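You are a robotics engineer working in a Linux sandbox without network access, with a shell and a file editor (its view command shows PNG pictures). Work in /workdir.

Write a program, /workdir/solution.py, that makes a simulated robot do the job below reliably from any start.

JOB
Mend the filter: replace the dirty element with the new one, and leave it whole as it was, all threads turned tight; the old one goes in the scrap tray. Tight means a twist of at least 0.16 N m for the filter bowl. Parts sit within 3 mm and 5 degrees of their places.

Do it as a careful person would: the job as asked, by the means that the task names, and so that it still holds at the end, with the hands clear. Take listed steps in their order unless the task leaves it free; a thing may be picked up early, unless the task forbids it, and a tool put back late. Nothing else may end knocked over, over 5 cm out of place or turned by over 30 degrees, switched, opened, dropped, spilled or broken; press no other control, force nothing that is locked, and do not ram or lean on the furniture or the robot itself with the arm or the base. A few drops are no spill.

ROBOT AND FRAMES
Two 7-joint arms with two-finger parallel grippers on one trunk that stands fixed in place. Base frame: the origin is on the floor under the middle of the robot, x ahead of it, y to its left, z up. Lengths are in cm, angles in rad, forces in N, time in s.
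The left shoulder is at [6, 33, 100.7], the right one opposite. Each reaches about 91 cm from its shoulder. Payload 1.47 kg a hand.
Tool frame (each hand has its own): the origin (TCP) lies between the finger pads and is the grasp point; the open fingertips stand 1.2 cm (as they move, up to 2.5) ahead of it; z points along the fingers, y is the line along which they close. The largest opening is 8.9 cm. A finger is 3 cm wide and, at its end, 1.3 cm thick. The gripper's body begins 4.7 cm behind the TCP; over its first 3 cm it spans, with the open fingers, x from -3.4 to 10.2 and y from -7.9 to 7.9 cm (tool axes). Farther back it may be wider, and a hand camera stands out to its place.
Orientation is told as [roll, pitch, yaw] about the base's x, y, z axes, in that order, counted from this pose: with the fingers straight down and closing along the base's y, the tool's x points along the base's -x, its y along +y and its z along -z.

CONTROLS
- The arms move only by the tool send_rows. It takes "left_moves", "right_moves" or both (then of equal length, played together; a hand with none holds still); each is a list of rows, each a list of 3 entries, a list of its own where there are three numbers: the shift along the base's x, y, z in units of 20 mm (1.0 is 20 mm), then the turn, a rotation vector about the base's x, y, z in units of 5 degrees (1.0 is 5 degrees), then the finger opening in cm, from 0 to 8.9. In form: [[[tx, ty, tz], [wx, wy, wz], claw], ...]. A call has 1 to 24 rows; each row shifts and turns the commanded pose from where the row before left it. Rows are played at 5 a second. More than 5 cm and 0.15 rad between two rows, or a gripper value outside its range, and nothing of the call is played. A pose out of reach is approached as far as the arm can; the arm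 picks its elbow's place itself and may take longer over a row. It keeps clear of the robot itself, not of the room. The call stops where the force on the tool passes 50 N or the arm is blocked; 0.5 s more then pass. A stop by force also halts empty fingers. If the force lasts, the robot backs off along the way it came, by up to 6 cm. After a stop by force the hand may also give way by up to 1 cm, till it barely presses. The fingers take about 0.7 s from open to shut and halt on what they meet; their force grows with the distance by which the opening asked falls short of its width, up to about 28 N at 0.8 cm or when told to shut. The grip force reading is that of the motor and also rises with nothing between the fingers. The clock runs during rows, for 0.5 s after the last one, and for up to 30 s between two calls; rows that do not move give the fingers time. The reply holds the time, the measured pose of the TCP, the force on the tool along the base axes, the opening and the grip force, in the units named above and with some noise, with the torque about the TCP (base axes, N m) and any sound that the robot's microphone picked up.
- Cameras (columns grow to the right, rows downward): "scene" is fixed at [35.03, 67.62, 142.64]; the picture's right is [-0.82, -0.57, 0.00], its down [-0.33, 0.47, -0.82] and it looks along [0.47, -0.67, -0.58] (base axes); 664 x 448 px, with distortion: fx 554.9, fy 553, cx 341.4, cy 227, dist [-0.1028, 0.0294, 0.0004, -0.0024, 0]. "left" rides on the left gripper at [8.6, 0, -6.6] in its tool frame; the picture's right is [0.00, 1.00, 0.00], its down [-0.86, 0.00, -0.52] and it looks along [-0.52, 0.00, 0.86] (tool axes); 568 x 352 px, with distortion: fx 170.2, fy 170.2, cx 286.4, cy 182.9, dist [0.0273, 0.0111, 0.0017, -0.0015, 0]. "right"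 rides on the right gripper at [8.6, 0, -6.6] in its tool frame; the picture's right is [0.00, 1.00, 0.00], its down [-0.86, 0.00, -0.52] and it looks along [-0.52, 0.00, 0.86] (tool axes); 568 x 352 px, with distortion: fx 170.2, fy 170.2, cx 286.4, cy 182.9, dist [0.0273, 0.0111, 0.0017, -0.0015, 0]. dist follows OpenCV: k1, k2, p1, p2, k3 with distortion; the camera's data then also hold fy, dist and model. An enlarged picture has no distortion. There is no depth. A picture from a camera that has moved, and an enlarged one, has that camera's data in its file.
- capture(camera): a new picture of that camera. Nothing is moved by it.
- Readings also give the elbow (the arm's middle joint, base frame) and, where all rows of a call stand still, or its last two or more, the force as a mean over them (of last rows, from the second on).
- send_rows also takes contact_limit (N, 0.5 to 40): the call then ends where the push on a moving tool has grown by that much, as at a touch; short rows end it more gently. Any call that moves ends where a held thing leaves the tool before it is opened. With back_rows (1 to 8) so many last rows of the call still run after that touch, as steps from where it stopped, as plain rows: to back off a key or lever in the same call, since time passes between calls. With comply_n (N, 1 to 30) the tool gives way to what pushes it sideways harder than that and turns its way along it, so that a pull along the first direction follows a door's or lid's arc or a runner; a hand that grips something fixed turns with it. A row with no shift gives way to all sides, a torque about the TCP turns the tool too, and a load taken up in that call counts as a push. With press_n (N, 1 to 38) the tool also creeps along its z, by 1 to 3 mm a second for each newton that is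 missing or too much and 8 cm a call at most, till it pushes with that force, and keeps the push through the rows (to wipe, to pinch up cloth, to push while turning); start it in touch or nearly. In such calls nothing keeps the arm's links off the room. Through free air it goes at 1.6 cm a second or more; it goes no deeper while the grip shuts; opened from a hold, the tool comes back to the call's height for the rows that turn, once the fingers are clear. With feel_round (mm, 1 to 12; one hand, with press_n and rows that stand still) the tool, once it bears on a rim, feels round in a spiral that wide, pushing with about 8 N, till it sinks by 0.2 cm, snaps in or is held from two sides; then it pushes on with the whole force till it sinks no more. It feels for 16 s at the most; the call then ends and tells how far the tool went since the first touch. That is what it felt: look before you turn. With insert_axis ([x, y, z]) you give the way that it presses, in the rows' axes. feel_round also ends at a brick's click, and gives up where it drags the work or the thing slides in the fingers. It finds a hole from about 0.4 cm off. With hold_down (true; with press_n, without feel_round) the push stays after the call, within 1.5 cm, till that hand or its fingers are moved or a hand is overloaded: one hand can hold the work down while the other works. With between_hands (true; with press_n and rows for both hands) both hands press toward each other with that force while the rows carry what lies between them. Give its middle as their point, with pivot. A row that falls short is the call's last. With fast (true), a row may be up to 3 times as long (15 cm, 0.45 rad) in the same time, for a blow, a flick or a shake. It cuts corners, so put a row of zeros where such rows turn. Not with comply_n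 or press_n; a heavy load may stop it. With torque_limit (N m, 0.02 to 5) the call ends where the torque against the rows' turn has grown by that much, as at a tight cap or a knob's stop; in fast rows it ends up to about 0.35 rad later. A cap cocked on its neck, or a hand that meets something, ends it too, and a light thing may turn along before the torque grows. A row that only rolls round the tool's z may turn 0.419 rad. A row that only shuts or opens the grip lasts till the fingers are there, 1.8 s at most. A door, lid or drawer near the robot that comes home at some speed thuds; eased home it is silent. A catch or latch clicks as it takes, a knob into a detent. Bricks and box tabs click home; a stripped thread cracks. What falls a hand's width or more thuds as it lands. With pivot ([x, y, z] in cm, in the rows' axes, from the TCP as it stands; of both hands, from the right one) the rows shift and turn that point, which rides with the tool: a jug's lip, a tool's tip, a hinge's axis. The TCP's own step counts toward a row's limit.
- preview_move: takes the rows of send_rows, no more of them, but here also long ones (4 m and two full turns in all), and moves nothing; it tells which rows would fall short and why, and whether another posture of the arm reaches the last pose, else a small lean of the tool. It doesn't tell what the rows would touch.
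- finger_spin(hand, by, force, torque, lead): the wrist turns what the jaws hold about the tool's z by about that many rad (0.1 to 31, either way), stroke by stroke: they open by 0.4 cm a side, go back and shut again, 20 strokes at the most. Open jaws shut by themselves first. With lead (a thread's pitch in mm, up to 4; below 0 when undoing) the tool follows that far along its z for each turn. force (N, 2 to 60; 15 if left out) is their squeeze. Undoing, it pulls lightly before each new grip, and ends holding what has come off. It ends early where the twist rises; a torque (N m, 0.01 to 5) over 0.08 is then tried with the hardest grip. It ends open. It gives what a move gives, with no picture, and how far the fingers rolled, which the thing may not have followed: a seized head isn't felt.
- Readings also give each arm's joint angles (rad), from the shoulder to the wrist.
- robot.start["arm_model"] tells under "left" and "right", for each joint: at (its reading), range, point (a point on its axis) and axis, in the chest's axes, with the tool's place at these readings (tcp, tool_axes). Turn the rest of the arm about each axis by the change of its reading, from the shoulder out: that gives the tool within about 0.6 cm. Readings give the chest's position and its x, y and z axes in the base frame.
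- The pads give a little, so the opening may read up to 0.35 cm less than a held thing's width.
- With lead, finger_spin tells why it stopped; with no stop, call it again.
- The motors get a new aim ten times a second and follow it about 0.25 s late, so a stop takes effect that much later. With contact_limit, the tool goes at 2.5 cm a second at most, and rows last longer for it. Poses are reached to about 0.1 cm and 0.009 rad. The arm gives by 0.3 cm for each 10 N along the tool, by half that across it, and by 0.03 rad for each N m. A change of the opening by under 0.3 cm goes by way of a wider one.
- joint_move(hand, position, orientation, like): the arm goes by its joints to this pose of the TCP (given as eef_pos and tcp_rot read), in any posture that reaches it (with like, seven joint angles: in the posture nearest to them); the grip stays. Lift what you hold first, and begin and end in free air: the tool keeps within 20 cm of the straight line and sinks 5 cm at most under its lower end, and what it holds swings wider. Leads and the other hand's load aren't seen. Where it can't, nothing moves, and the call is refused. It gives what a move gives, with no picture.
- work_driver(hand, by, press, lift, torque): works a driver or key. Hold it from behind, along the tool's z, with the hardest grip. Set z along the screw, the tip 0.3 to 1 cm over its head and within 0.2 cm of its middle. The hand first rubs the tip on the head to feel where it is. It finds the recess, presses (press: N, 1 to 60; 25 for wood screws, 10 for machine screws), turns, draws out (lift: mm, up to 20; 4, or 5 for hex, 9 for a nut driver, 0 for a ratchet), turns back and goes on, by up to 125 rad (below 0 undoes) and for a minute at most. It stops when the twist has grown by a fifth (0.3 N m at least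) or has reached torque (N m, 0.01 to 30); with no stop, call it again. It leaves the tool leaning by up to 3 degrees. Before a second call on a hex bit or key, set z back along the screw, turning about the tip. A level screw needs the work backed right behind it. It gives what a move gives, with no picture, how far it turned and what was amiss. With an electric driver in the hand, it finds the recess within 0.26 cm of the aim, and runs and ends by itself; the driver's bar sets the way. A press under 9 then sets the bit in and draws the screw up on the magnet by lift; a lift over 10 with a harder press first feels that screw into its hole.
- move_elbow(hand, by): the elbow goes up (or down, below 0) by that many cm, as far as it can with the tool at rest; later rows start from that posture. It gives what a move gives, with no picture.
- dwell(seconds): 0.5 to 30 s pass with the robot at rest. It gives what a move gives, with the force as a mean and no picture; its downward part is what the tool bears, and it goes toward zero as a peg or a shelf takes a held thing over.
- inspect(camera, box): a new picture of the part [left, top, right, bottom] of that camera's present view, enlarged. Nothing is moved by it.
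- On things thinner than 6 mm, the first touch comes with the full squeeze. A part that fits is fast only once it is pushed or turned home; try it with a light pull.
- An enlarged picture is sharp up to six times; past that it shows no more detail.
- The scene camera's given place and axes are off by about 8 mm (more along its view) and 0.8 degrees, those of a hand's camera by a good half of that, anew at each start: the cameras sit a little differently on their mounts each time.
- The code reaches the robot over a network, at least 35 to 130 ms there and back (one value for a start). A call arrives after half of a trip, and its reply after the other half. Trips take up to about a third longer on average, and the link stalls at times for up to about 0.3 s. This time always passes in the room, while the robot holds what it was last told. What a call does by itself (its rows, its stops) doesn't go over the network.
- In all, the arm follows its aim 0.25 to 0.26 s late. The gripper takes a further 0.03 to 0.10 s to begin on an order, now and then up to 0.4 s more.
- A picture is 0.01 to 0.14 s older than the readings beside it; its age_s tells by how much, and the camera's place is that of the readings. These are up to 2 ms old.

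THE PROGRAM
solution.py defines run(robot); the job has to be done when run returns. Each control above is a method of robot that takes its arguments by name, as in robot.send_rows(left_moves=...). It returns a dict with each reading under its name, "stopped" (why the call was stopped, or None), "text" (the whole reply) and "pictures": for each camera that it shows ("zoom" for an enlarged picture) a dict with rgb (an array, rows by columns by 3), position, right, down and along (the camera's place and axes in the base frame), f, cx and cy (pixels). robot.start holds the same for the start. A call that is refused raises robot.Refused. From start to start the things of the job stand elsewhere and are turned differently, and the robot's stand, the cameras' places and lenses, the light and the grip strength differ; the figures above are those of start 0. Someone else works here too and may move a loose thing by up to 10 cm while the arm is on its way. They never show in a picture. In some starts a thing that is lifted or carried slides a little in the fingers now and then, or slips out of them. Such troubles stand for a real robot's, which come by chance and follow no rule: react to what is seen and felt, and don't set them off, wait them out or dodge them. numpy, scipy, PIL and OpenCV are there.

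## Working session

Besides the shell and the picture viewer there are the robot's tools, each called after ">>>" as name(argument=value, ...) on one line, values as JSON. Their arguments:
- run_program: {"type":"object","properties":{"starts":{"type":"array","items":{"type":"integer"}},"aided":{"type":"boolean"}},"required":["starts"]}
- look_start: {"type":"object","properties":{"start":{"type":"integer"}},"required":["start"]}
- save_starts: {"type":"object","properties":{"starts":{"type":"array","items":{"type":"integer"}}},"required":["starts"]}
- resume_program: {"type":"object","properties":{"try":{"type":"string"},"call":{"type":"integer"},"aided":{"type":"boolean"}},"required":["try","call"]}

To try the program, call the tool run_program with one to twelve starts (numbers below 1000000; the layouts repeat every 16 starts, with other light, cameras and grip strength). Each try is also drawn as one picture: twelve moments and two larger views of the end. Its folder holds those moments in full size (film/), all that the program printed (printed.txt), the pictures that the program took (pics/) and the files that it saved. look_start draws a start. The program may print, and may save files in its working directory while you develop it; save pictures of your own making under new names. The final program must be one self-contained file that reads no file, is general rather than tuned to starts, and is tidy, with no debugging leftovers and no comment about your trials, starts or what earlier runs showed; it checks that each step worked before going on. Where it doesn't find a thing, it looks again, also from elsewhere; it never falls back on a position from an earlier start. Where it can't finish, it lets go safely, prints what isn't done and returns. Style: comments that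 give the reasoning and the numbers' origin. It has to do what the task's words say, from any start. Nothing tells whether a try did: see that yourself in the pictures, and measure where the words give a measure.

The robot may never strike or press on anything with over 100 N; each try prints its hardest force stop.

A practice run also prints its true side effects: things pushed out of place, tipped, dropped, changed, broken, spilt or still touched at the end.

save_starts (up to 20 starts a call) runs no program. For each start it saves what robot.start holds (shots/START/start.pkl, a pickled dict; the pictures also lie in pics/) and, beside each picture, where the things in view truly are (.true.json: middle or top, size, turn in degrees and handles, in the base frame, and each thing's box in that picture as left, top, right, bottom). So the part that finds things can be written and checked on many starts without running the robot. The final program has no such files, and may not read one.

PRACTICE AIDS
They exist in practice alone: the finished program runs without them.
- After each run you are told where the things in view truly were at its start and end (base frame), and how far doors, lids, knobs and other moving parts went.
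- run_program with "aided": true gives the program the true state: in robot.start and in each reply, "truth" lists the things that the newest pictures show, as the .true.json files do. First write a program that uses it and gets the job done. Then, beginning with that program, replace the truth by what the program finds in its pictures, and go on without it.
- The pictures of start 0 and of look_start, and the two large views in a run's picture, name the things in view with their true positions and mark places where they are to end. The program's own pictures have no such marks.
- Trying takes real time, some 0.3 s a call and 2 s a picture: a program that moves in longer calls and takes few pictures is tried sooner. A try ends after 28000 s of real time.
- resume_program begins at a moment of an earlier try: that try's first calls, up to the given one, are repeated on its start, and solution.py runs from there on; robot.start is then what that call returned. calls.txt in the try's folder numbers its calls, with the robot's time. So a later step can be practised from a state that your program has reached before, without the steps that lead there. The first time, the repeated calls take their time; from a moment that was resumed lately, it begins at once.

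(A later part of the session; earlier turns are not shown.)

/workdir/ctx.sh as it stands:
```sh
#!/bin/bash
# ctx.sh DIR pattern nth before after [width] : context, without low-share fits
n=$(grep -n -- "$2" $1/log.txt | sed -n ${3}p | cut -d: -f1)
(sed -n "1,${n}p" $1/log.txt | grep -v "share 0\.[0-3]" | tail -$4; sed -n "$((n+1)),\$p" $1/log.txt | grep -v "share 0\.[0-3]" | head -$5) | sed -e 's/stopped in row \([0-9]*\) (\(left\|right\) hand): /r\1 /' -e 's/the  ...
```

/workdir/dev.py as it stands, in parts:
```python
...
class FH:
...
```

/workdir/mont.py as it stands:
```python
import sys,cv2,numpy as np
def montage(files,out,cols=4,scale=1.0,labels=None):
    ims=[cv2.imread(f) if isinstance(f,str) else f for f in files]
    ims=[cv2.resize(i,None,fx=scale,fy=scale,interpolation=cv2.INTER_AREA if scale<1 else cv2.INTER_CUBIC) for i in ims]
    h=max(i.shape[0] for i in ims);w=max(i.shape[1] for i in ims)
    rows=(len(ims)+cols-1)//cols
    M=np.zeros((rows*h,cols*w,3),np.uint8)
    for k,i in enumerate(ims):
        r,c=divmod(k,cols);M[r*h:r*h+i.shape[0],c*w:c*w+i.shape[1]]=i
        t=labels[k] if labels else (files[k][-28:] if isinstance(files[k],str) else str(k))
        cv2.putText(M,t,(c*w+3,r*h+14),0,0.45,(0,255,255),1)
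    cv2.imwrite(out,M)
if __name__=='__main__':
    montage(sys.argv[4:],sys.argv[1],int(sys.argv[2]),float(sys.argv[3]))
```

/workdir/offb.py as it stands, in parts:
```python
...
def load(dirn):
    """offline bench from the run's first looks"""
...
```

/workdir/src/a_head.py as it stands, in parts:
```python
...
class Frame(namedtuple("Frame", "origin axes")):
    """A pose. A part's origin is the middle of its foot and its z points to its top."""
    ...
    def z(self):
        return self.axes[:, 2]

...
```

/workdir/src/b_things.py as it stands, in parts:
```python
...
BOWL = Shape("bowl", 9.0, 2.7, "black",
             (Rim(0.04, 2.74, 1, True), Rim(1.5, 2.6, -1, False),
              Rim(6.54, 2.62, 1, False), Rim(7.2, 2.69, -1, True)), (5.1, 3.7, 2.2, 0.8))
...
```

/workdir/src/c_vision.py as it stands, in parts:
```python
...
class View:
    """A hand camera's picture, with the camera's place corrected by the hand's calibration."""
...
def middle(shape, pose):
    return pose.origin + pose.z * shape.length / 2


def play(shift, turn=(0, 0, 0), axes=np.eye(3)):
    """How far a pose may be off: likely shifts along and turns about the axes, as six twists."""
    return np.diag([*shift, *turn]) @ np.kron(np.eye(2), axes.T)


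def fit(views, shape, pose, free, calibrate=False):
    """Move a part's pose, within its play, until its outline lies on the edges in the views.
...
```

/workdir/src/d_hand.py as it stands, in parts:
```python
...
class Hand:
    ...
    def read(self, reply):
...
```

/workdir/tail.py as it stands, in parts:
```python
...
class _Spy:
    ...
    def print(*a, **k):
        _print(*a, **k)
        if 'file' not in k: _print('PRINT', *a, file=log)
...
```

```bash
cd /workdir && ./ctx.sh runs/035_start16 "did not get" 2 0 52 200; python3 - <<'E'
import glob,re,numpy as np
E=[]
for f in sorted(glob.glob('runs/0[23]*/log.txt')):
    e=[(m[1],eval(m[2])) for m in re.finditer(r'FIT \d+ calibrate bowl (\w+) .* err (\[.*?\])',open(f).read())]
    if len(e)==2: E.append((f[5:-8],dict(e)))
seen={}
for f,e in E: seen[f.split('start')[1]]=(f,e)
A=np.array([[e['left'],e['right']] for f,e in seen.values()])
print(len(A),A.mean(0).round(2),A.std(0).round(2),np.abs(A).max(0))
for f,e in seen.values():
    if np.abs([e['left'],e['right']]).max()>.2: print(f,e)
E
```

```text
118 187.4 l persist/recover/probe 8 [57.64,11.35,95.7] [0.002,1.152,-2.229] F [-0.2,-0.7,0.2] w 5.18 q [1.82,-0.122,0.874,1.63]  
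119 189.1 l park/travel/move 5 [57.53,11.54,105.76] [0.0,1.152,-2.231] F [0.0,0.8,-0.5] w 5.18 q [1.866,-0.182,0.993,1.501]  
120 192.1 l park/travel/move 12 [41.85,33.04,105.69] [0.006,0.0,-1.836] F [-0.5,0.8,-0.1] w 5.18 q [2.388,0.284,1.41,1.031]  
121 197.7 l park/unfold/move 24 [42.15,33.0,105.72] [0.0,0.0,1.096] F [0.4,0.0,-0.2] w 5.18 q [2.464,0.243,1.401,-2.279]  
122 199.3 l park/unfold/move 5 [42.11,33.03,105.72] [-0.002,-0.002,0.402] F [-0.7,-0.9,-0.5] w 5.18 q [2.585,0.194,1.388,-2.929]  
123 201.2 l park/travel/move 6 [41.92,32.95,105.62] [-0.002,0.0,1.201] F [-0.4,-0.4,0.2] w 5.18 q [2.423,0.265,1.405,-2.197]  
124 203.2 l park/unfold/move 6 [42.06,33.07,105.68] [-0.002,0.0,0.4] F [-1.2,0.1,-1.0] w 5.18 q [2.58,0.195,1.388,-2.932]  
125 205.7 l hover/travel/move 9 [42.01,33.08,85.12] [-0.002,-0.001,0.403] F [-0.1,0.7,-0.1] w 5.18 q [2.557,0.18,0.728,-2.876]  
126 208.5 l hover/travel/move 11 [60.49,15.1,85.15] [0.001,-0.005,0.0] F [0.1,-0.7,-0.8] w 5.18 q [2.747,-0.576,1.026,-2.457]  
      INHAND true [-1.1,-0.1,3.23] was [0.04,0.0,0.64] tool tilt 0.3
      INHAND true [-1.1,-0.1,3.23] was [0.04,0.0,0.64] tool tilt 0.3
      INHAND true [-1.1,-0.1,3.23] was [0.04,0.0,0.64] tool tilt 0.3
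132 212.6 l carry/put/probe 10 [60.54,15.01,82.33] [0.0,-0.007,0.0] F [-0.1,0.8,1.0] w 5.18 q [2.758,-0.632,0.977,-2.426] STOP r8 touch
      INHAND true [-1.13,-0.12,3.24] was [0.04,-0.0,0.64] tool tilt 0.3
      INHAND true [-1.13,-0.12,3.24] was [0.04,-0.0,0.64] tool tilt 0.3
      INHAND true [-1.13,-0.12,3.24] was [0.04,-0.0,0.64] tool tilt 0.3
138 216.1 l put/let_go/set_fingers 3 [60.55,15.01,82.33] [0.002,-0.005,0.0] F [1.3,0.2,0.4] w 7.19 q [2.758,-0.632,0.977,-2.426]  
139 217.2 l put/let_go/move 2 [60.48,15.21,89.18] [0.002,-0.007,0.002] F [-0.1,0.5,-0.3] w 7.19 q [2.704,-0.545,1.11,-2.478]  
   FIT 45 spot bowl left share 0.92 [59.49,14.38,76.77] tilt 90.0 err [-0.11,0.08,0.07] (90,88.0) 
147 222.9 l park/travel/move 5 [60.44,15.0,105.83] [0.0,-0.007,0.0] F [0.3,-0.7,-0.5] w 7.19 q [2.733,-0.452,1.529,-2.553]  
148 226.3 l park/travel/move 14 [41.92,32.83,105.76] [-0.005,0.005,1.204] F [-0.5,-0.1,-0.5] w 7.19 q [2.145,0.412,1.468,-2.332]  
149 229.7 l carry/park/unfold 0 [42.03,32.96,105.72] [0.002,0.0,0.4] F [0.0,-1.1,-0.5] w 7.19 q [0.182,-0.059,1.372,-2.683]  
150 234.0 l take/grip/set_fingers 3 [42.04,32.96,105.71] [0.002,0.002,0.401] F [-0.6,0.6,0.4] w 7.19 q [0.182,-0.059,1.372,-2.683]  
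151 239.4 l grip/travel/move 24 [55.54,17.97,105.66] [-0.532,0.679,2.374] F [-0.3,-0.8,0.1] w 7.19 q [-0.433,0.019,0.18,-0.206]  
152 241.3 l grip/travel/move 6 [58.85,14.46,105.68] [0.009,1.051,-3.139] F [-0.3,0.5,-0.2] w 7.19 q [-0.922,0.176,-0.134,0.389]  
153 243.8 l grip/travel/move 6 [58.93,14.57,83.0] [0.005,1.051,3.138] F [-0.7,0.3,-0.2] w 7.19 q [-1.745,0.178,-0.716,0.768]  
   FIT 47 spot bowl left share 0.72 [59.45,14.36,76.83] tilt 90.0 err [-0.15,0.06,0.13] (90,88.0) 
157 246.2 l grip/travel/move 1 [58.89,14.52,83.12] [0.003,1.051,3.138] F [-0.6,0.3,0.2] w 7.19 q [-1.74,0.18,-0.712,0.766]  
158 247.0 l grip/travel/move 1 [58.83,14.41,83.09] [0.003,1.051,3.138] F [-0.2,0.5,-0.7] w 7.19 q [-1.737,0.183,-0.709,0.766]  
159 250.0 l take/grip/probe 12 [58.68,14.37,77.34] [0.003,1.05,-3.136] F [-0.1,0.0,-0.2] w 7.19 q [-1.812,0.271,-0.782,0.826]  
   FIT 49 spot bowl left share 0.86 [59.45,14.37,76.78] tilt 90.0 err [-0.15,0.07,0.08] (90,88.0) 
163 253.1 l grip/grip/set_fingers 3 [58.67,14.36,77.35] [0.003,1.051,-3.138] F [-0.3,0.3,0.5] w 5.24 q [-1.812,0.269,-0.782,0.826]  
164 255.3 l take/grip/probe 4 [58.82,14.29,79.15] [0.003,1.051,-3.138] F [0.7,0.2,0.1] w 5.24 q [-1.789,0.246,-0.757,0.806]  
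165 256.6 l hover/travel/move 3 [58.82,14.41,85.07] [0.004,1.049,-3.138] F [0.3,-0.3,-0.1] w 5.22 q [-1.695,0.187,-0.663,0.726]  
166 260.9 l hover/travel/move 19 [59.72,15.0,85.34] [0.478,0.115,-2.402] F [-0.3,0.3,0.8] w 5.14 q [-2.135,-1.609,-1.082,3.061]  >> left hand out of reach,: row 11 (row 11: joint 7 at its end (1 is at
PRINT the left hand did not get where it was sent
167 262.1 l persist/recover/probe 8 [59.61,14.83,86.38] [0.487,0.115,-2.41] F [-0.5,0.4,-0.4] w 5.14 q [-2.126,-1.618,-1.094,3.058]  >> left hand out of reach,: row 2 (row 2: joint 7 at its end (1 is 
PRINT the left hand did not get where it was sent
168 262.9 l persist/recover/probe 8 [59.5,14.88,86.71] [0.485,0.115,-2.41] F [0.4,0.0,-0.4] w 5.14 q [-2.11,-1.593,-1.133,3.061]  >> left hand out of reach,: row 1 (row 1: joint 7 at its end (1 is at 
PRINT the left hand did not get where it was sent
169 263.7 l persist/recover/probe 8 [59.5,14.79,86.86] [0.485,0.115,-2.41] F [0.2,-0.3,-0.3] w 5.14 q [-2.094,-1.553,-1.182,3.065]  >> left hand out of reach,: row 1 (row 1: joint 7 at its end (1 is a
PRINT the left hand did not get where it was sent
170 264.6 l persist/recover/probe 8 [59.38,14.82,87.23] [0.485,0.124,-2.412] F [-0.8,0.0,0.1] w 5.14 q [-2.094,-1.593,-1.14,3.065]  >> left hand out of reach,: row 1 (row 1: joint 7 at its end (1 is a
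PRINT the left hand did not get where it was sent
171 265.4 l persist/recover/probe 8 [59.44,14.77,87.47] [0.485,0.124,-2.412] F [-0.3,0.1,-0.9] w 5.14 q [-2.094,-1.599,-1.143,3.072]  >> left hand out of reach,: row 1 (row 1: joint 7 at its end (1 is
PRINT the left hand did not get where it was sent
172 266.6 l persist/recover/probe 8 [59.4,14.93,88.48] [0.494,0.126,-2.419] F [-0.2,-0.2,-0.3] w 5.14 q [-2.086,-1.587,-1.178,3.065]  >> left hand out of reach,: row 2 (row 2: joint 7 at its end (1 is
PRINT the left hand did not get where it was sent
173 267.4 l persist/recover/probe 8 [59.27,14.95,88.66] [0.494,0.126,-2.419] F [-0.2,0.6,-0.6] w 5.14 q [-2.08,-1.576,-1.196,3.065]  >> left hand out of reach,: row 1 (row 1: joint 7 at its end (1 is 
PRINT the left hand did not get where it was sent
174 268.3 l persist/recover/probe 8 [59.28,14.99,89.08] [0.503,0.126,-2.419] F [0.7,-0.3,-0.5] w 5.14 q [-2.075,-1.562,-1.211,3.061]  >> left hand out of reach,: row 1 (row 1: joint 7 at its end (1 is
PRINT the left hand did not get where it was sent
38 [[-0.01  0.02 -0.01]
 [-0.03 -0.05  0.1 ]] [[0.07 0.06 0.03]
 [0.08 0.07 0.11]] [[0.11 0.11 0.09]
 [0.23 0.18 0.42]]
027_start33 {'left': [-0.11, 0.05, -0.01], 'right': [-0.02, -0.06, 0.23]}
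023_start49 {'left': [0.07, 0.0, 0.0], 'right': [-0.19, -0.17, 0.32]}
035_start17 {'left': [-0.06, 0.02, 0.01], 'right': [-0.04, -0.17, 0.35]}
035_start20 {'left': [0.07, 0.08, -0.03], 'right': [-0.23, -0.17, 0.42]}
035_start26 {'left': [0.09, -0.05, -0.03], 'right': [-0.21, -0.13, 0.31]}
025_start28 {'left': [0.02, -0.05, -0.01], 'right': [-0.14, 0.0, 0.24]}
```

```bash
cd /workdir && cat t3.py | head -40; ls -la runs/035*/data.pkl; grep "FIT" runs/035_start20/log.txt | sed -n 1,24p | cut -c1-170
```

```text
from dev import *
SH={'bowl':BOWL,'new element':NEW,'dirty element':OLD}
def vw(d):
    h=FH();h.tool=Frame(*d['tool']);h.width=d['w'];h.mount=Frame(*d['mount']);return View(d['pic'],h)
if __name__=='__main__':
    D=pickle.load(open(sys.argv[1]+'/data.pkl','rb'));ims=[]
    for i in map(int,sys.argv[2:]):
        d=D[i];v=vw(d)
        if d['who']=='look': ims.append(np.ascontiguousarray(v.picture['rgb'][:,:,::-1]));continue
        print(i,d['who'],d['share'],v.picture['rgb'].shape,d['truth'])
        ims.append(overlay(v,SH[d['shape']],Frame(*d['pose'])))
    montage(ims,'v/a.png',3,1)
-rw-r--r-- 1 agent agent  28816379 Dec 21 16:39 runs/035_start16/data.pkl
-rw-r--r-- 1 agent agent 128364398 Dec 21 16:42 runs/035_start17/data.pkl
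-rw-r--r-- 1 agent agent  45037513 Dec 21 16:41 runs/035_start18/data.pkl
-rw-r--r-- 1 agent agent  19818941 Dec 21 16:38 runs/035_start19/data.pkl
-rw-r--r-- 1 agent agent  51042240 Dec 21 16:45 runs/035_start20/data.pkl
-rw-r--r-- 1 agent agent  43838141 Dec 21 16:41 runs/035_start21/data.pkl
-rw-r--r-- 1 agent agent  43837138 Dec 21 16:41 runs/035_start22/data.pkl
-rw-r--r-- 1 agent agent  53444000 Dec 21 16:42 runs/035_start23/data.pkl
-rw-r--r-- 1 agent agent  18016545 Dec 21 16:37 runs/035_start24/data.pkl
-rw-r--r-- 1 agent agent  60046401 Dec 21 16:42 runs/035_start25/data.pkl
-rw-r--r-- 1 agent agent  44438342 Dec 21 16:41 runs/035_start26/data.pkl
-rw-r--r-- 1 agent agent  44438155 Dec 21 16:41 runs/035_start27/data.pkl
   FIT 3 spot bowl left share 0.88 [69.07, 13.95, 81.72] tilt 0.0 err [0.57, -0.05, -1.28] (0, -90.0) 
   FIT 5 spot bowl left share 0.85 [69.43, 13.92, 82.38] tilt 0.0 err [0.93, -0.08, -0.62] (0, -90.0) 
   FIT 7 spot bowl left share 0.91 [68.71, 14.62, 81.84] tilt 0.0 err [0.21, 0.62, -1.16] (0, -90.0) 
   FIT 9 spot bowl left share 0.65 [68.62, 14.14, 81.55] tilt 0.0 err [0.12, 0.14, -1.45] (0, -90.0) 
   FIT 11 spot bowl left share 0.90 [68.34, 13.58, 81.83] tilt 0.0 err [-0.16, -0.42, -1.17] (0, -90.0) 
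   FIT 12 calibrate bowl left share 0.89 [68.57, 14.08, 82.97] tilt 0.0 err [0.07, 0.08, -0.03] (0, -90.0) ('mount', [0.04, 0.01, -1.23])
   FIT 14 spot bowl right share 0.88 [69.18, 14.0, 82.63] tilt 0.0 err [0.68, -0.0, -0.37] (0, -90.0) 
   FIT 16 spot bowl right share 0.87 [68.66, 13.48, 82.05] tilt 0.0 err [0.16, -0.52, -0.95] (0, -90.0) 
   FIT 18 spot bowl right share 0.65 [68.19, 14.1, 82.09] tilt 0.0 err [-0.31, 0.1, -0.91] (0, -90.0) 
   FIT 20 spot bowl right share 0.94 [68.43, 14.56, 82.46] tilt 0.0 err [-0.07, 0.56, -0.54] (0, -90.0) 
   FIT 21 calibrate bowl right share 0.88 [68.27, 13.83, 83.42] tilt 0.0 err [-0.23, -0.17, 0.42] (0, -90.0) ('mount', [0.28, 0.17, -1.21])
   FIT 23 spot new element left share 0.93 [70.55, 29.27, 76.53] tilt 0.0 err [0.15, 0.07, 0.03] (0, -156.0) 
   FIT 25 check_load bowl left share 0.91 [58.42, 9.11, 84.86] tilt 0.1 err [-0.08, 0.21, 0.26] (0, -16.0) 
   FIT 27 spot bowl left share 0.85 [58.59, 8.83, 78.52] tilt 0.0 err [0.09, 0.03, 0.02] (0, -16.0) 
   FIT 29 spot bowl left share 0.79 [58.71, 8.79, 78.73] tilt 0.0 err [0.21, -0.01, 0.23] (0, -16.0) 
   FIT 31 spot bowl left share 0.95 [58.69, 8.8, 78.62] tilt 0.0 err [0.19, -0.0, 0.12] (0, -16.0) 
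   FIT 33 spot bowl left share 0.97 [55.91, 11.53, 76.88] tilt 90.0 err [-0.09, 0.23, 0.18] (90, 46.0) 
   FIT 36 spot new element left share 0.92 [70.49, 29.2, 76.67] tilt 0.0 err [0.09, 0.0, 0.17] (0, -156.0) 
   FIT 38 spot bowl left share 0.81 [55.98, 11.45, 76.97] tilt 90.0 err [-0.02, 0.15, 0.27] (90, 46.0) 
   FIT 40 spot bowl left share 0.88 [55.98, 11.42, 76.81] tilt 90.0 err [-0.02, 0.12, 0.11] (90, 46.0) 
   FIT 42 check_load bowl left share 0.82 [58.45, 9.1, 84.62] tilt 0.2 err [-0.15, -0.1, 0.12] (1, -131.0) 
   FIT 44 spot bowl left share 0.94 [58.62, 9.14, 78.49] tilt 0.0 err [0.02, 0.04, -0.01] (0, -131.0) 
   FIT 46 spot dirty element left share 0.97 [68.55, 14.08, 82.09] tilt 0.4 err [0.05, 0.08, 0.09] (0, -90.0) 
   FIT 48 spot dirty element left share 0.98 [68.59, 14.05, 82.1] tilt 0.6 err [0.09, 0.05, 0.1] (0, -90.0) 
```

```bash
cd /workdir && cat dev.py | head -20; cat > t22.py <<'E'
from t3 import *
import glob
seen=set()
for f in sorted(glob.glob('runs/035*/data.pkl')+glob.glob('runs/029*/data.pkl')):
    D=pickle.load(open(f,'rb'))
    idx=[i for i,d in enumerate(D) if d['who']=='calibrate']
    for i in idx:
        d=D[i]; spots=[x for x in D[:i] if x['who']=='spot' and x['side']==d['side'] and x['share']>.5][-4:]
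        h=FH(); h.mount=Frame(*d['mount']); vs=[]
        for x in spots:
            h.tool=Frame(*x['tool']); h.width=x['w']; vs.append(View(x['pic'],h))
        pose=Frame(*d['pose']); out=[(middle(BOWL,pose)-d['truth']['centre']).round(2).tolist()]
        for it in range(3):
            pose,share=fit(vs,BOWL,pose,play((1,1,1)),calibrate=True)
            out.append((middle(BOWL,pose)-d['truth']['centre']).round(2).tolist())
        print(f[5:-9],d['side'],out,'%.2f %.2f'%(d['share'],share),h.mount.origin.round(2),Rotation.from_matrix(h.mount.axes).as_rotvec().round(3),[round(math.degrees(math.acos(min(1,-v.tool.z[2])))) for v in vs])
E
python3 t22.py
```

```text
import glob,pickle,os,sys
def source(): return ''.join(open(f).read() for f in sorted(glob.glob('/workdir/src/*.py')))
exec(compile(source(),'/workdir/_all.py','exec'));open('/workdir/_all.py','w').write(source())
np.set_printoptions(precision=2,suppress=True,linewidth=170)
from mont import montage
class FH:
    def __init__(s,p=None,R=None,w=8.9): s.mount=Frame(np.zeros(3),np.eye(3));s.tool=Frame(p,R);s.width=w
def mkview(d,key='zoom',hand=None):
    hand=hand or FH();hand.tool=Frame(np.array(d['p']),np.array(d['R']));hand.width=float(d['w']);return View(d[key],hand)
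TN={'bowl':'filter bowl','new element':'element','dirty element':'dirty element'}
def tpose(d,sh): return upright(np.array(d['truth'][TN[sh.name]]['centre'])-[0,0,sh.length/2])
def overlay(v,sh,pose):
    im=np.ascontiguousarray(v.picture['rgb'][:,:,::-1]).copy();p,n,s=edges(v,sh,pose,.1)
    for u,w,ss in zip(*v.project(p),s): cv2.circle(im,(int(round(u)),int(round(w))),1,(0,255,0) if abs(ss)<.06 else (0,0,255),-1)
    return im
def drawbox(im,v,box,c=(0,255,255)):
    P=box.frame.place(grid(*zip(box.low,box.high)))
    for i in range(8):
        for b in(1,2,4):
            if not i&b:
029_start50 left [[-0.05, 0.07, -0.0], [-0.05, 0.07, 0.0], [-0.05, 0.07, 0.01], [-0.05, 0.07, 0.0]] 0.86 0.86 [-0.28  0.24  0.06] [-0.01 -0.    0.  ] [29, 0, 29, 0]
029_start50 right [[0.02, -0.09, 0.12], [0.02, -0.09, 0.13], [0.02, -0.09, 0.13], [0.02, -0.09, 0.14]] 0.80 0.80 [-0.23 -0.1  -0.41] [0. 0. 0.] [29, 7, 29, 6]
029_start53 left [[-0.04, -0.11, -0.02], [-0.04, -0.11, -0.03], [-0.04, -0.11, -0.04], [-0.04, -0.11, -0.04]] 0.82 0.84 [0.84 0.15 0.18] [-0.01 -0.   -0.01] [29, 0, 29, 0]
029_start53 right [[-0.04, 0.05, 0.02], [-0.04, 0.05, 0.02], [-0.04, 0.05, 0.02], [-0.04, 0.05, 0.02]] 0.83 0.83 [ 0.34 -0.22  0.94] [0.   0.01 0.01] [29, 5, 29, 6]
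029_start55 right [[-0.02, 0.03, 0.06], [-0.02, 0.02, 0.07], [-0.02, 0.02, 0.07], [-0.02, 0.02, 0.07]] 0.83 0.83 [-0.32 -0.27  0.54] [-0.01 -0.   -0.  ] [29, 6, 29, 6]
029_start55 left [[-0.04, -0.08, 0.04], [-0.04, -0.08, 0.05], [-0.04, -0.08, 0.05], [-0.04, -0.08, 0.06]] 0.87 0.87 [ 0.01  0.26 -0.31] [-0.01  0.    0.  ] [29, 0, 29, 0]
029_start61 right [[0.0, -0.08, 0.13], [0.0, -0.07, 0.13], [0.0, -0.07, 0.12], [-0.0, -0.07, 0.12]] 0.86 0.87 [-0.15  0.2   0.15] [ 0.   -0.01  0.01] [29, 12, 29, 13]
029_start61 left [[-0.07, -0.03, 0.07], [-0.07, -0.04, 0.08], [-0.07, -0.04, 0.07], [-0.07, -0.04, 0.07]] 0.84 0.85 [-0.46 -0.27 -0.01] [ 0.   -0.01 -0.  ] [29, 0, 29, 0]
035_start16 left [[-0.04, 0.07, -0.05], [-0.04, 0.07, -0.04], [-0.04, 0.07, -0.03], [-0.04, 0.07, -0.03]] 0.85 0.87 [ 0.35  0.15 -0.71] [-0.01  0.01  0.  ] [29, 0, 29, 0]
035_start16 right [[0.03, -0.08, 0.06], [0.03, -0.08, 0.06], [0.02, -0.08, 0.07], [0.02, -0.08, 0.07]] 0.86 0.85 [ 0.   -0.07 -0.62] [-0.01 -0.01 -0.  ] [29, 7, 29, 6]
035_start17 left [[-0.06, 0.02, 0.01], [-0.06, 0.02, 0.01], [-0.06, 0.02, 0.01], [-0.06, 0.02, 0.01]] 0.87 0.87 [ 0.04 -0.6  -0.65] [-0.01 -0.   -0.  ] [29, 0, 29, 0]
035_start17 right [[-0.04, -0.17, 0.35], [-0.06, -0.16, 0.38], [-0.07, -0.16, 0.4], [-0.07, -0.17, 0.41]] 0.87 0.88 [-0.32  0.07 -0.76] [ 0.   -0.01  0.01] [29, 20, 29, 18]
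035_start18 left [[-0.08, 0.03, 0.01], [-0.08, 0.03, 0.02], [-0.08, 0.03, 0.02], [-0.08, 0.03, 0.02]] 0.85 0.86 [-0.55  0.14 -0.35] [-0.  0.  0.] [28, 0, 29, 0]
035_start18 right [[0.13, -0.02, -0.02], [0.12, -0.03, -0.02], [0.12, -0.03, -0.01], [0.12, -0.03, -0.01]] 0.83 0.85 [-0.01 -0.09  1.25] [-0.01 -0.01 -0.  ] [29, 4, 28, 7]
035_start19 left [[0.06, 0.08, 0.01], [0.06, 0.08, 0.02], [0.06, 0.08, 0.02], [0.06, 0.08, 0.02]] 0.85 0.85 [-0.07  0.32 -0.75] [-0.01 -0.   -0.01] [29, 0, 29, 0]
035_start19 right [[-0.06, -0.12, 0.11], [-0.06, -0.12, 0.11], [-0.06, -0.12, 0.11], [-0.06, -0.12, 0.11]] 0.86 0.87 [0.06 0.18 0.15] [-0.   -0.01 -0.  ] [29, 11, 29, 12]
035_start20 left [[0.07, 0.08, -0.03], [0.06, 0.08, -0.02], [0.06, 0.08, -0.02], [0.06, 0.08, -0.02]] 0.89 0.90 [ 0.02 -0.04 -1.28] [-0.01  0.    0.  ] [29, 0, 29, 0]
035_start20 right [[-0.23, -0.17, 0.42], [-0.23, -0.17, 0.42], [-0.23, -0.17, 0.41], [-0.23, -0.17, 0.41]] 0.88 0.88 [ 0.31  0.17 -1.19] [ 0. -0. -0.] [29, 20, 29, 18]
035_start21 left [[-0.06, 0.09, 0.0], [-0.06, 0.09, 0.0], [-0.06, 0.09, -0.01], [-0.06, 0.09, -0.01]] 0.80 0.80 [-0.08  0.08  0.  ] [-0.01  0.    0.  ] [29, 0, 28, 0]
035_start21 right [[0.03, -0.01, 0.05], [0.03, -0.01, 0.06], [0.02, -0.02, 0.06], [0.02, -0.02, 0.06]] 0.82 0.83 [-0.12 -0.54 -0.12] [-0.01 -0.   -0.01] [29, 7, 29, 5]
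035_start22 left [[-0.01, 0.11, -0.02], [-0.02, 0.11, -0.02], [-0.02, 0.11, -0.01], [-0.02, 0.11, -0.01]] 0.84 0.85 [ 0.25  0.24 -0.17] [-0.01 -0.    0.  ] [29, 0, 29, 0]
035_start22 right [[0.01, -0.09, 0.06], [0.0, -0.09, 0.07], [-0.0, -0.1, 0.08], [-0.0, -0.1, 0.08]] 0.83 0.84 [-0.15  0.19 -1.19] [-0.01 -0.   -0.  ] [29, 7, 29, 6]
035_start23 right [[0.05, 0.04, 0.03], [0.05, 0.04, 0.03], [0.05, 0.04, 0.03], [0.05, 0.04, 0.03]] 0.84 0.85 [0.17 0.13 0.6 ] [-0.   -0.    0.01] [29, 5, 29, 7]
035_start23 left [[-0.08, 0.02, 0.0], [-0.08, 0.02, 0.01], [-0.08, 0.02, 0.01], [-0.08, 0.02, 0.0]] 0.88 0.88 [ 0.09  0.05 -0.59] [-0.  0. -0.] [29, 0, 29, 0]
035_start24 left [[0.07, 0.07, -0.01], [0.07, 0.08, -0.01], [0.07, 0.08, -0.01], [0.07, 0.08, -0.01]] 0.87 0.88 [ 0.48 -0.76 -0.43] [-0.01  0.01  0.  ] [28, 0, 29, 0]
035_start24 right [[-0.01, -0.1, 0.07], [-0.02, -0.11, 0.1], [-0.02, -0.11, 0.11], [-0.02, -0.12, 0.11]] 0.84 0.86 [-0.02  0.23 -0.03] [-0.01 -0.01 -0.01] [29, 11, 29, 13]
035_start25 left [[0.01, -0.1, 0.01], [0.01, -0.1, 0.02], [0.01, -0.1, 0.02], [0.01, -0.1, 0.02]] 0.86 0.86 [-0.52 -0.18 -0.71] [-0. -0.  0.] [29, 0, 29, 0]
035_start25 right [[-0.06, 0.01, -0.01], [-0.06, 0.01, -0.0], [-0.06, 0.01, 0.0], [-0.06, 0.01, 0.0]] 0.86 0.87 [ 0.18 -0.44 -0.26] [-0.01 -0.    0.01] [29, 7, 29, 5]
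035_start26 left [[0.09, -0.05, -0.03], [0.09, -0.05, -0.02], [0.09, -0.05, -0.02], [0.09, -0.05, -0.02]] 0.88 0.87 [-0.56 -0.11  0.36] [-0. -0. -0.] [29, 0, 29, 0]
035_start26 right [[-0.21, -0.13, 0.31], [-0.23, -0.14, 0.36], [-0.24, -0.14, 0.38], [-0.25, -0.14, 0.38]] 0.87 0.86 [0.5  0.36 0.41] [-0.    0.    0.01] [29, 16, 28, 19]
035_start27 right [[0.05, 0.07, 0.01], [0.05, 0.06, 0.01], [0.05, 0.06, 0.01], [0.05, 0.06, 0.01]] 0.82 0.83 [-0.14 -0.2  -0.05] [-0.01 -0.01 -0.  ] [29, 1, 29, 1]
035_start27 left [[-0.1, -0.02, 0.02], [-0.1, -0.02, 0.02], [-0.1, -0.02, 0.02], [-0.1, -0.02, 0.02]] 0.86 0.87 [-0.1   0.01 -0.43] [-0.  0. -0.] [29, 3, 29, 3]
```

```bash
cd /workdir && cat > rej.py <<'E'
import glob,re,sys
rej=0;tot=0
for f in sorted(sum([glob.glob(a+'/log.txt') for a in sys.argv[1:]],[])):
    L=[l for l in open(f).read().split('\n')]
    for i,l in enumerate(L):
        if re.match(r'\d+ [\d.]+ \w \S*grip/probe ',l) and i+1<len(L) and L[i+1].startswith('   FIT'):
            m=re.match(r'\s+FIT (\d+) (\w+) (bowl|new element|dirty element) (\w+) share ([\d.]+) (\[.*?\]) tilt (\S+) err (\[.*?\]|None)',L[i+1])
            ok='grip/grip' in L[i+2]
            tot+=1
            if not ok or float(m[7])>45:
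                prev=[x for x in L[max(0,i-6):i] if x.startswith('   FIT')]
                pm=re.search(r'share ([\d.]+) .* err (\[.*?\]|None)',prev[-1]) if prev else None
                print(f[5:-8],m[1],m[3],m[4],'OK ' if ok else 'REJ','share',m[5],'tilt',m[7],'err',m[8],'| before',pm and pm.groups(), re.search(r'\] (\[.*?\]) F',l)[1])
                rej+=not ok
print(rej,tot)
E
python3 rej.py 'runs/035*'
cat > solution.py <<'E'
def show(r): print(r['left_eef_pos'], r['left_tcp_rot'], r['left_joint angles'], r['left_elbow'], r['left_grip_width'], r.get('stopped'))
def run(robot):
    show(robot.start)
    try:
        r = robot.joint_move(hand='left', position=[42, 33, 105.7], orientation=[0, 0, 0.4], like=[0, -0.3, 0, 2, 0, 1.4, -2.74]); show(r)
    except robot.Refused as e:
        print('refused', e)
    for i in range(3):
        r = robot.move_elbow(hand='left', by=30); show(r); print(r['text'][-300:])
E
```

```text
035_start16 49 bowl left OK  share 0.86 tilt 90.0 err [-0.15, 0.07, 0.08] | before ('0.72', '[-0.15, 0.06, 0.13]') [0.003, 1.05, -3.136]
035_start17 40 bowl left OK  share 0.89 tilt 90.0 err [-0.1, 0.12, 0.16] | before ('0.85', '[-0.07, 0.15, 0.34]') [0.01, 1.045, 1.976]
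035_start18 40 bowl left OK  share 0.83 tilt 90.0 err [-0.17, 0.18, 0.18] | before ('0.80', '[-0.14, 0.19, 0.31]') [-0.002, 1.049, 1.876]
035_start20 40 bowl left OK  share 0.88 tilt 90.0 err [-0.02, 0.12, 0.11] | before ('0.81', '[-0.02, 0.15, 0.27]') [-0.005, 1.047, 2.25]
035_start21 40 bowl left OK  share 0.83 tilt 90.0 err [-0.06, 0.21, 0.04] | before ('0.80', '[-0.07, 0.22, 0.2]') [0.002, 1.051, 1.665]
035_start22 40 bowl left OK  share 0.88 tilt 90.0 err [-0.13, 0.26, 0.16] | before ('0.78', '[-0.18, 0.24, 0.21]') [-0.002, 1.052, 2.302]
035_start23 41 bowl left OK  share 0.88 tilt 90.0 err [-0.23, -0.04, 0.22] | before ('0.70', '[-0.27, -0.02, 0.19]') [-0.002, 1.051, -2.571]
035_start25 40 bowl left OK  share 0.88 tilt 90.0 err [-0.11, -0.0, 0.24] | before ('0.80', '[-0.13, -0.0, 0.28]') [-0.002, 1.051, 2.508]
035_start25 85 bowl left OK  share 0.90 tilt 90.0 err [-0.04, -0.15, 0.23] | before ('0.82', '[-0.07, -0.21, 0.27]') [-0.003, 0.799, -1.847]
035_start26 41 bowl left OK  share 0.86 tilt 90.0 err [0.01, -0.12, 0.15] | before ('0.87', '[0.03, -0.12, 0.17]') [-0.002, 1.049, -2.609]
035_start27 41 bowl left OK  share 0.95 tilt 90.0 err [-0.23, 0.13, 0.2] | before ('0.83', '[-0.28, 0.14, 0.21]') [-0.004, 1.045, 2.269]
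0 49
```

>>> resume_program(try="035_start16", call=120, aided=true)

```text
start 16: the program ran to its end; ended at 194 s after 4 calls; force stops 0; side effects: filter bowl is still touched; picture: runs/036_start16/film.png
truly, at the start (base frame, cm): element middle [72.9, 20.5, 76.5], turned 51.0 degrees; filter bowl middle [68.5, 4.0, 83.0], turned -90.0 degrees; dirty element middle [68.5, 4.0, 82.0], turned -90.0 degrees; filter scrap top [62.3, -18.3, 74.4], turned -122.0 degrees; scrap tray middle [62.3, -18.3, 75.7], turned -122.0 degrees
truly, at the end (base frame, cm): element middle [72.9, 20.5, 76.5], turned 51.0 degrees; filter bowl middle [41.6, 32.1, 102.8], turned 59.0 degrees; dirty element middle [68.5, 4.0, 82.0], turned -90.0 degrees; filter scrap top [62.3, -18.3, 74.4], turned -122.0 degrees; scrap tray middle [62.3, -18.3, 75.7], turned -122.0 degrees
[41.88, 32.98, 105.81] [0.005, -0.002, -1.833] [2.344, 0.531, -2.525, 2.169, 0.305, 1.422, 1.014] [0.34, 22.85, 127.79] 5.18 None
refused it found no way there; nothing moved
[41.89, 33.02, 105.78] [0.0, -0.007, -1.833] [2.471, 0.485, -2.616, 2.169, 0.246, 1.407, 1.07] [-0.16, 25.12, 128.45] 5.18 None
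2, 0.2]
right_torque: [0.02, -0.03, 0.0]
right_grip_width: 8.9
right_gripper_force: 0.1
right_joint angles: [0.188, -0.412, -0.154, 2.18, -0.061, 1.367, -2.679]
right_elbow: [-0.92, -34.98, 129.68]
chest position: [-0.01, -0.01, 100.69]
chest axes: [[1.0, 0.0, 0.0], [0.0, 1.0, 0.0], [0.0, 0.0, 1.0]]
[41.9, 33.04, 105.79] [0.0, -0.007, -1.833] [2.66, 0.445, -2.759, 2.175, 0.171, 1.389, 1.143] [-0.62, 27.61, 129.24] 5.18 None
 -0.1]
right_torque: [0.01, 0.04, -0.01]
right_grip_width: 8.9
right_gripper_force: 0.0
right_joint angles: [0.188, -0.412, -0.154, 2.18, -0.061, 1.367, -2.679]
right_elbow: [-0.92, -34.98, 129.68]
chest position: [-0.01, -0.01, 100.69]
chest axes: [[1.0, 0.0, 0.0], [0.0, 1.0, 0.0], [0.0, 0.0, 1.0]]
[41.9, 33.03, 105.8] [0.0, -0.007, -1.833] [2.658, 0.445, -2.759, 2.173, 0.171, 1.389, 1.143] [-0.35, 27.63, 129.09] 5.18 None
0.4]
right_torque: [-0.01, -0.01, -0.01]
right_grip_width: 8.9
right_gripper_force: 0.1
right_joint angles: [0.188, -0.412, -0.154, 2.18, -0.061, 1.367, -2.679]
right_elbow: [-0.92, -34.98, 129.68]
chest position: [-0.01, -0.01, 100.69]
chest axes: [[1.0, 0.0, 0.0], [0.0, 1.0, 0.0], [0.0, 0.0, 1.0]]
```

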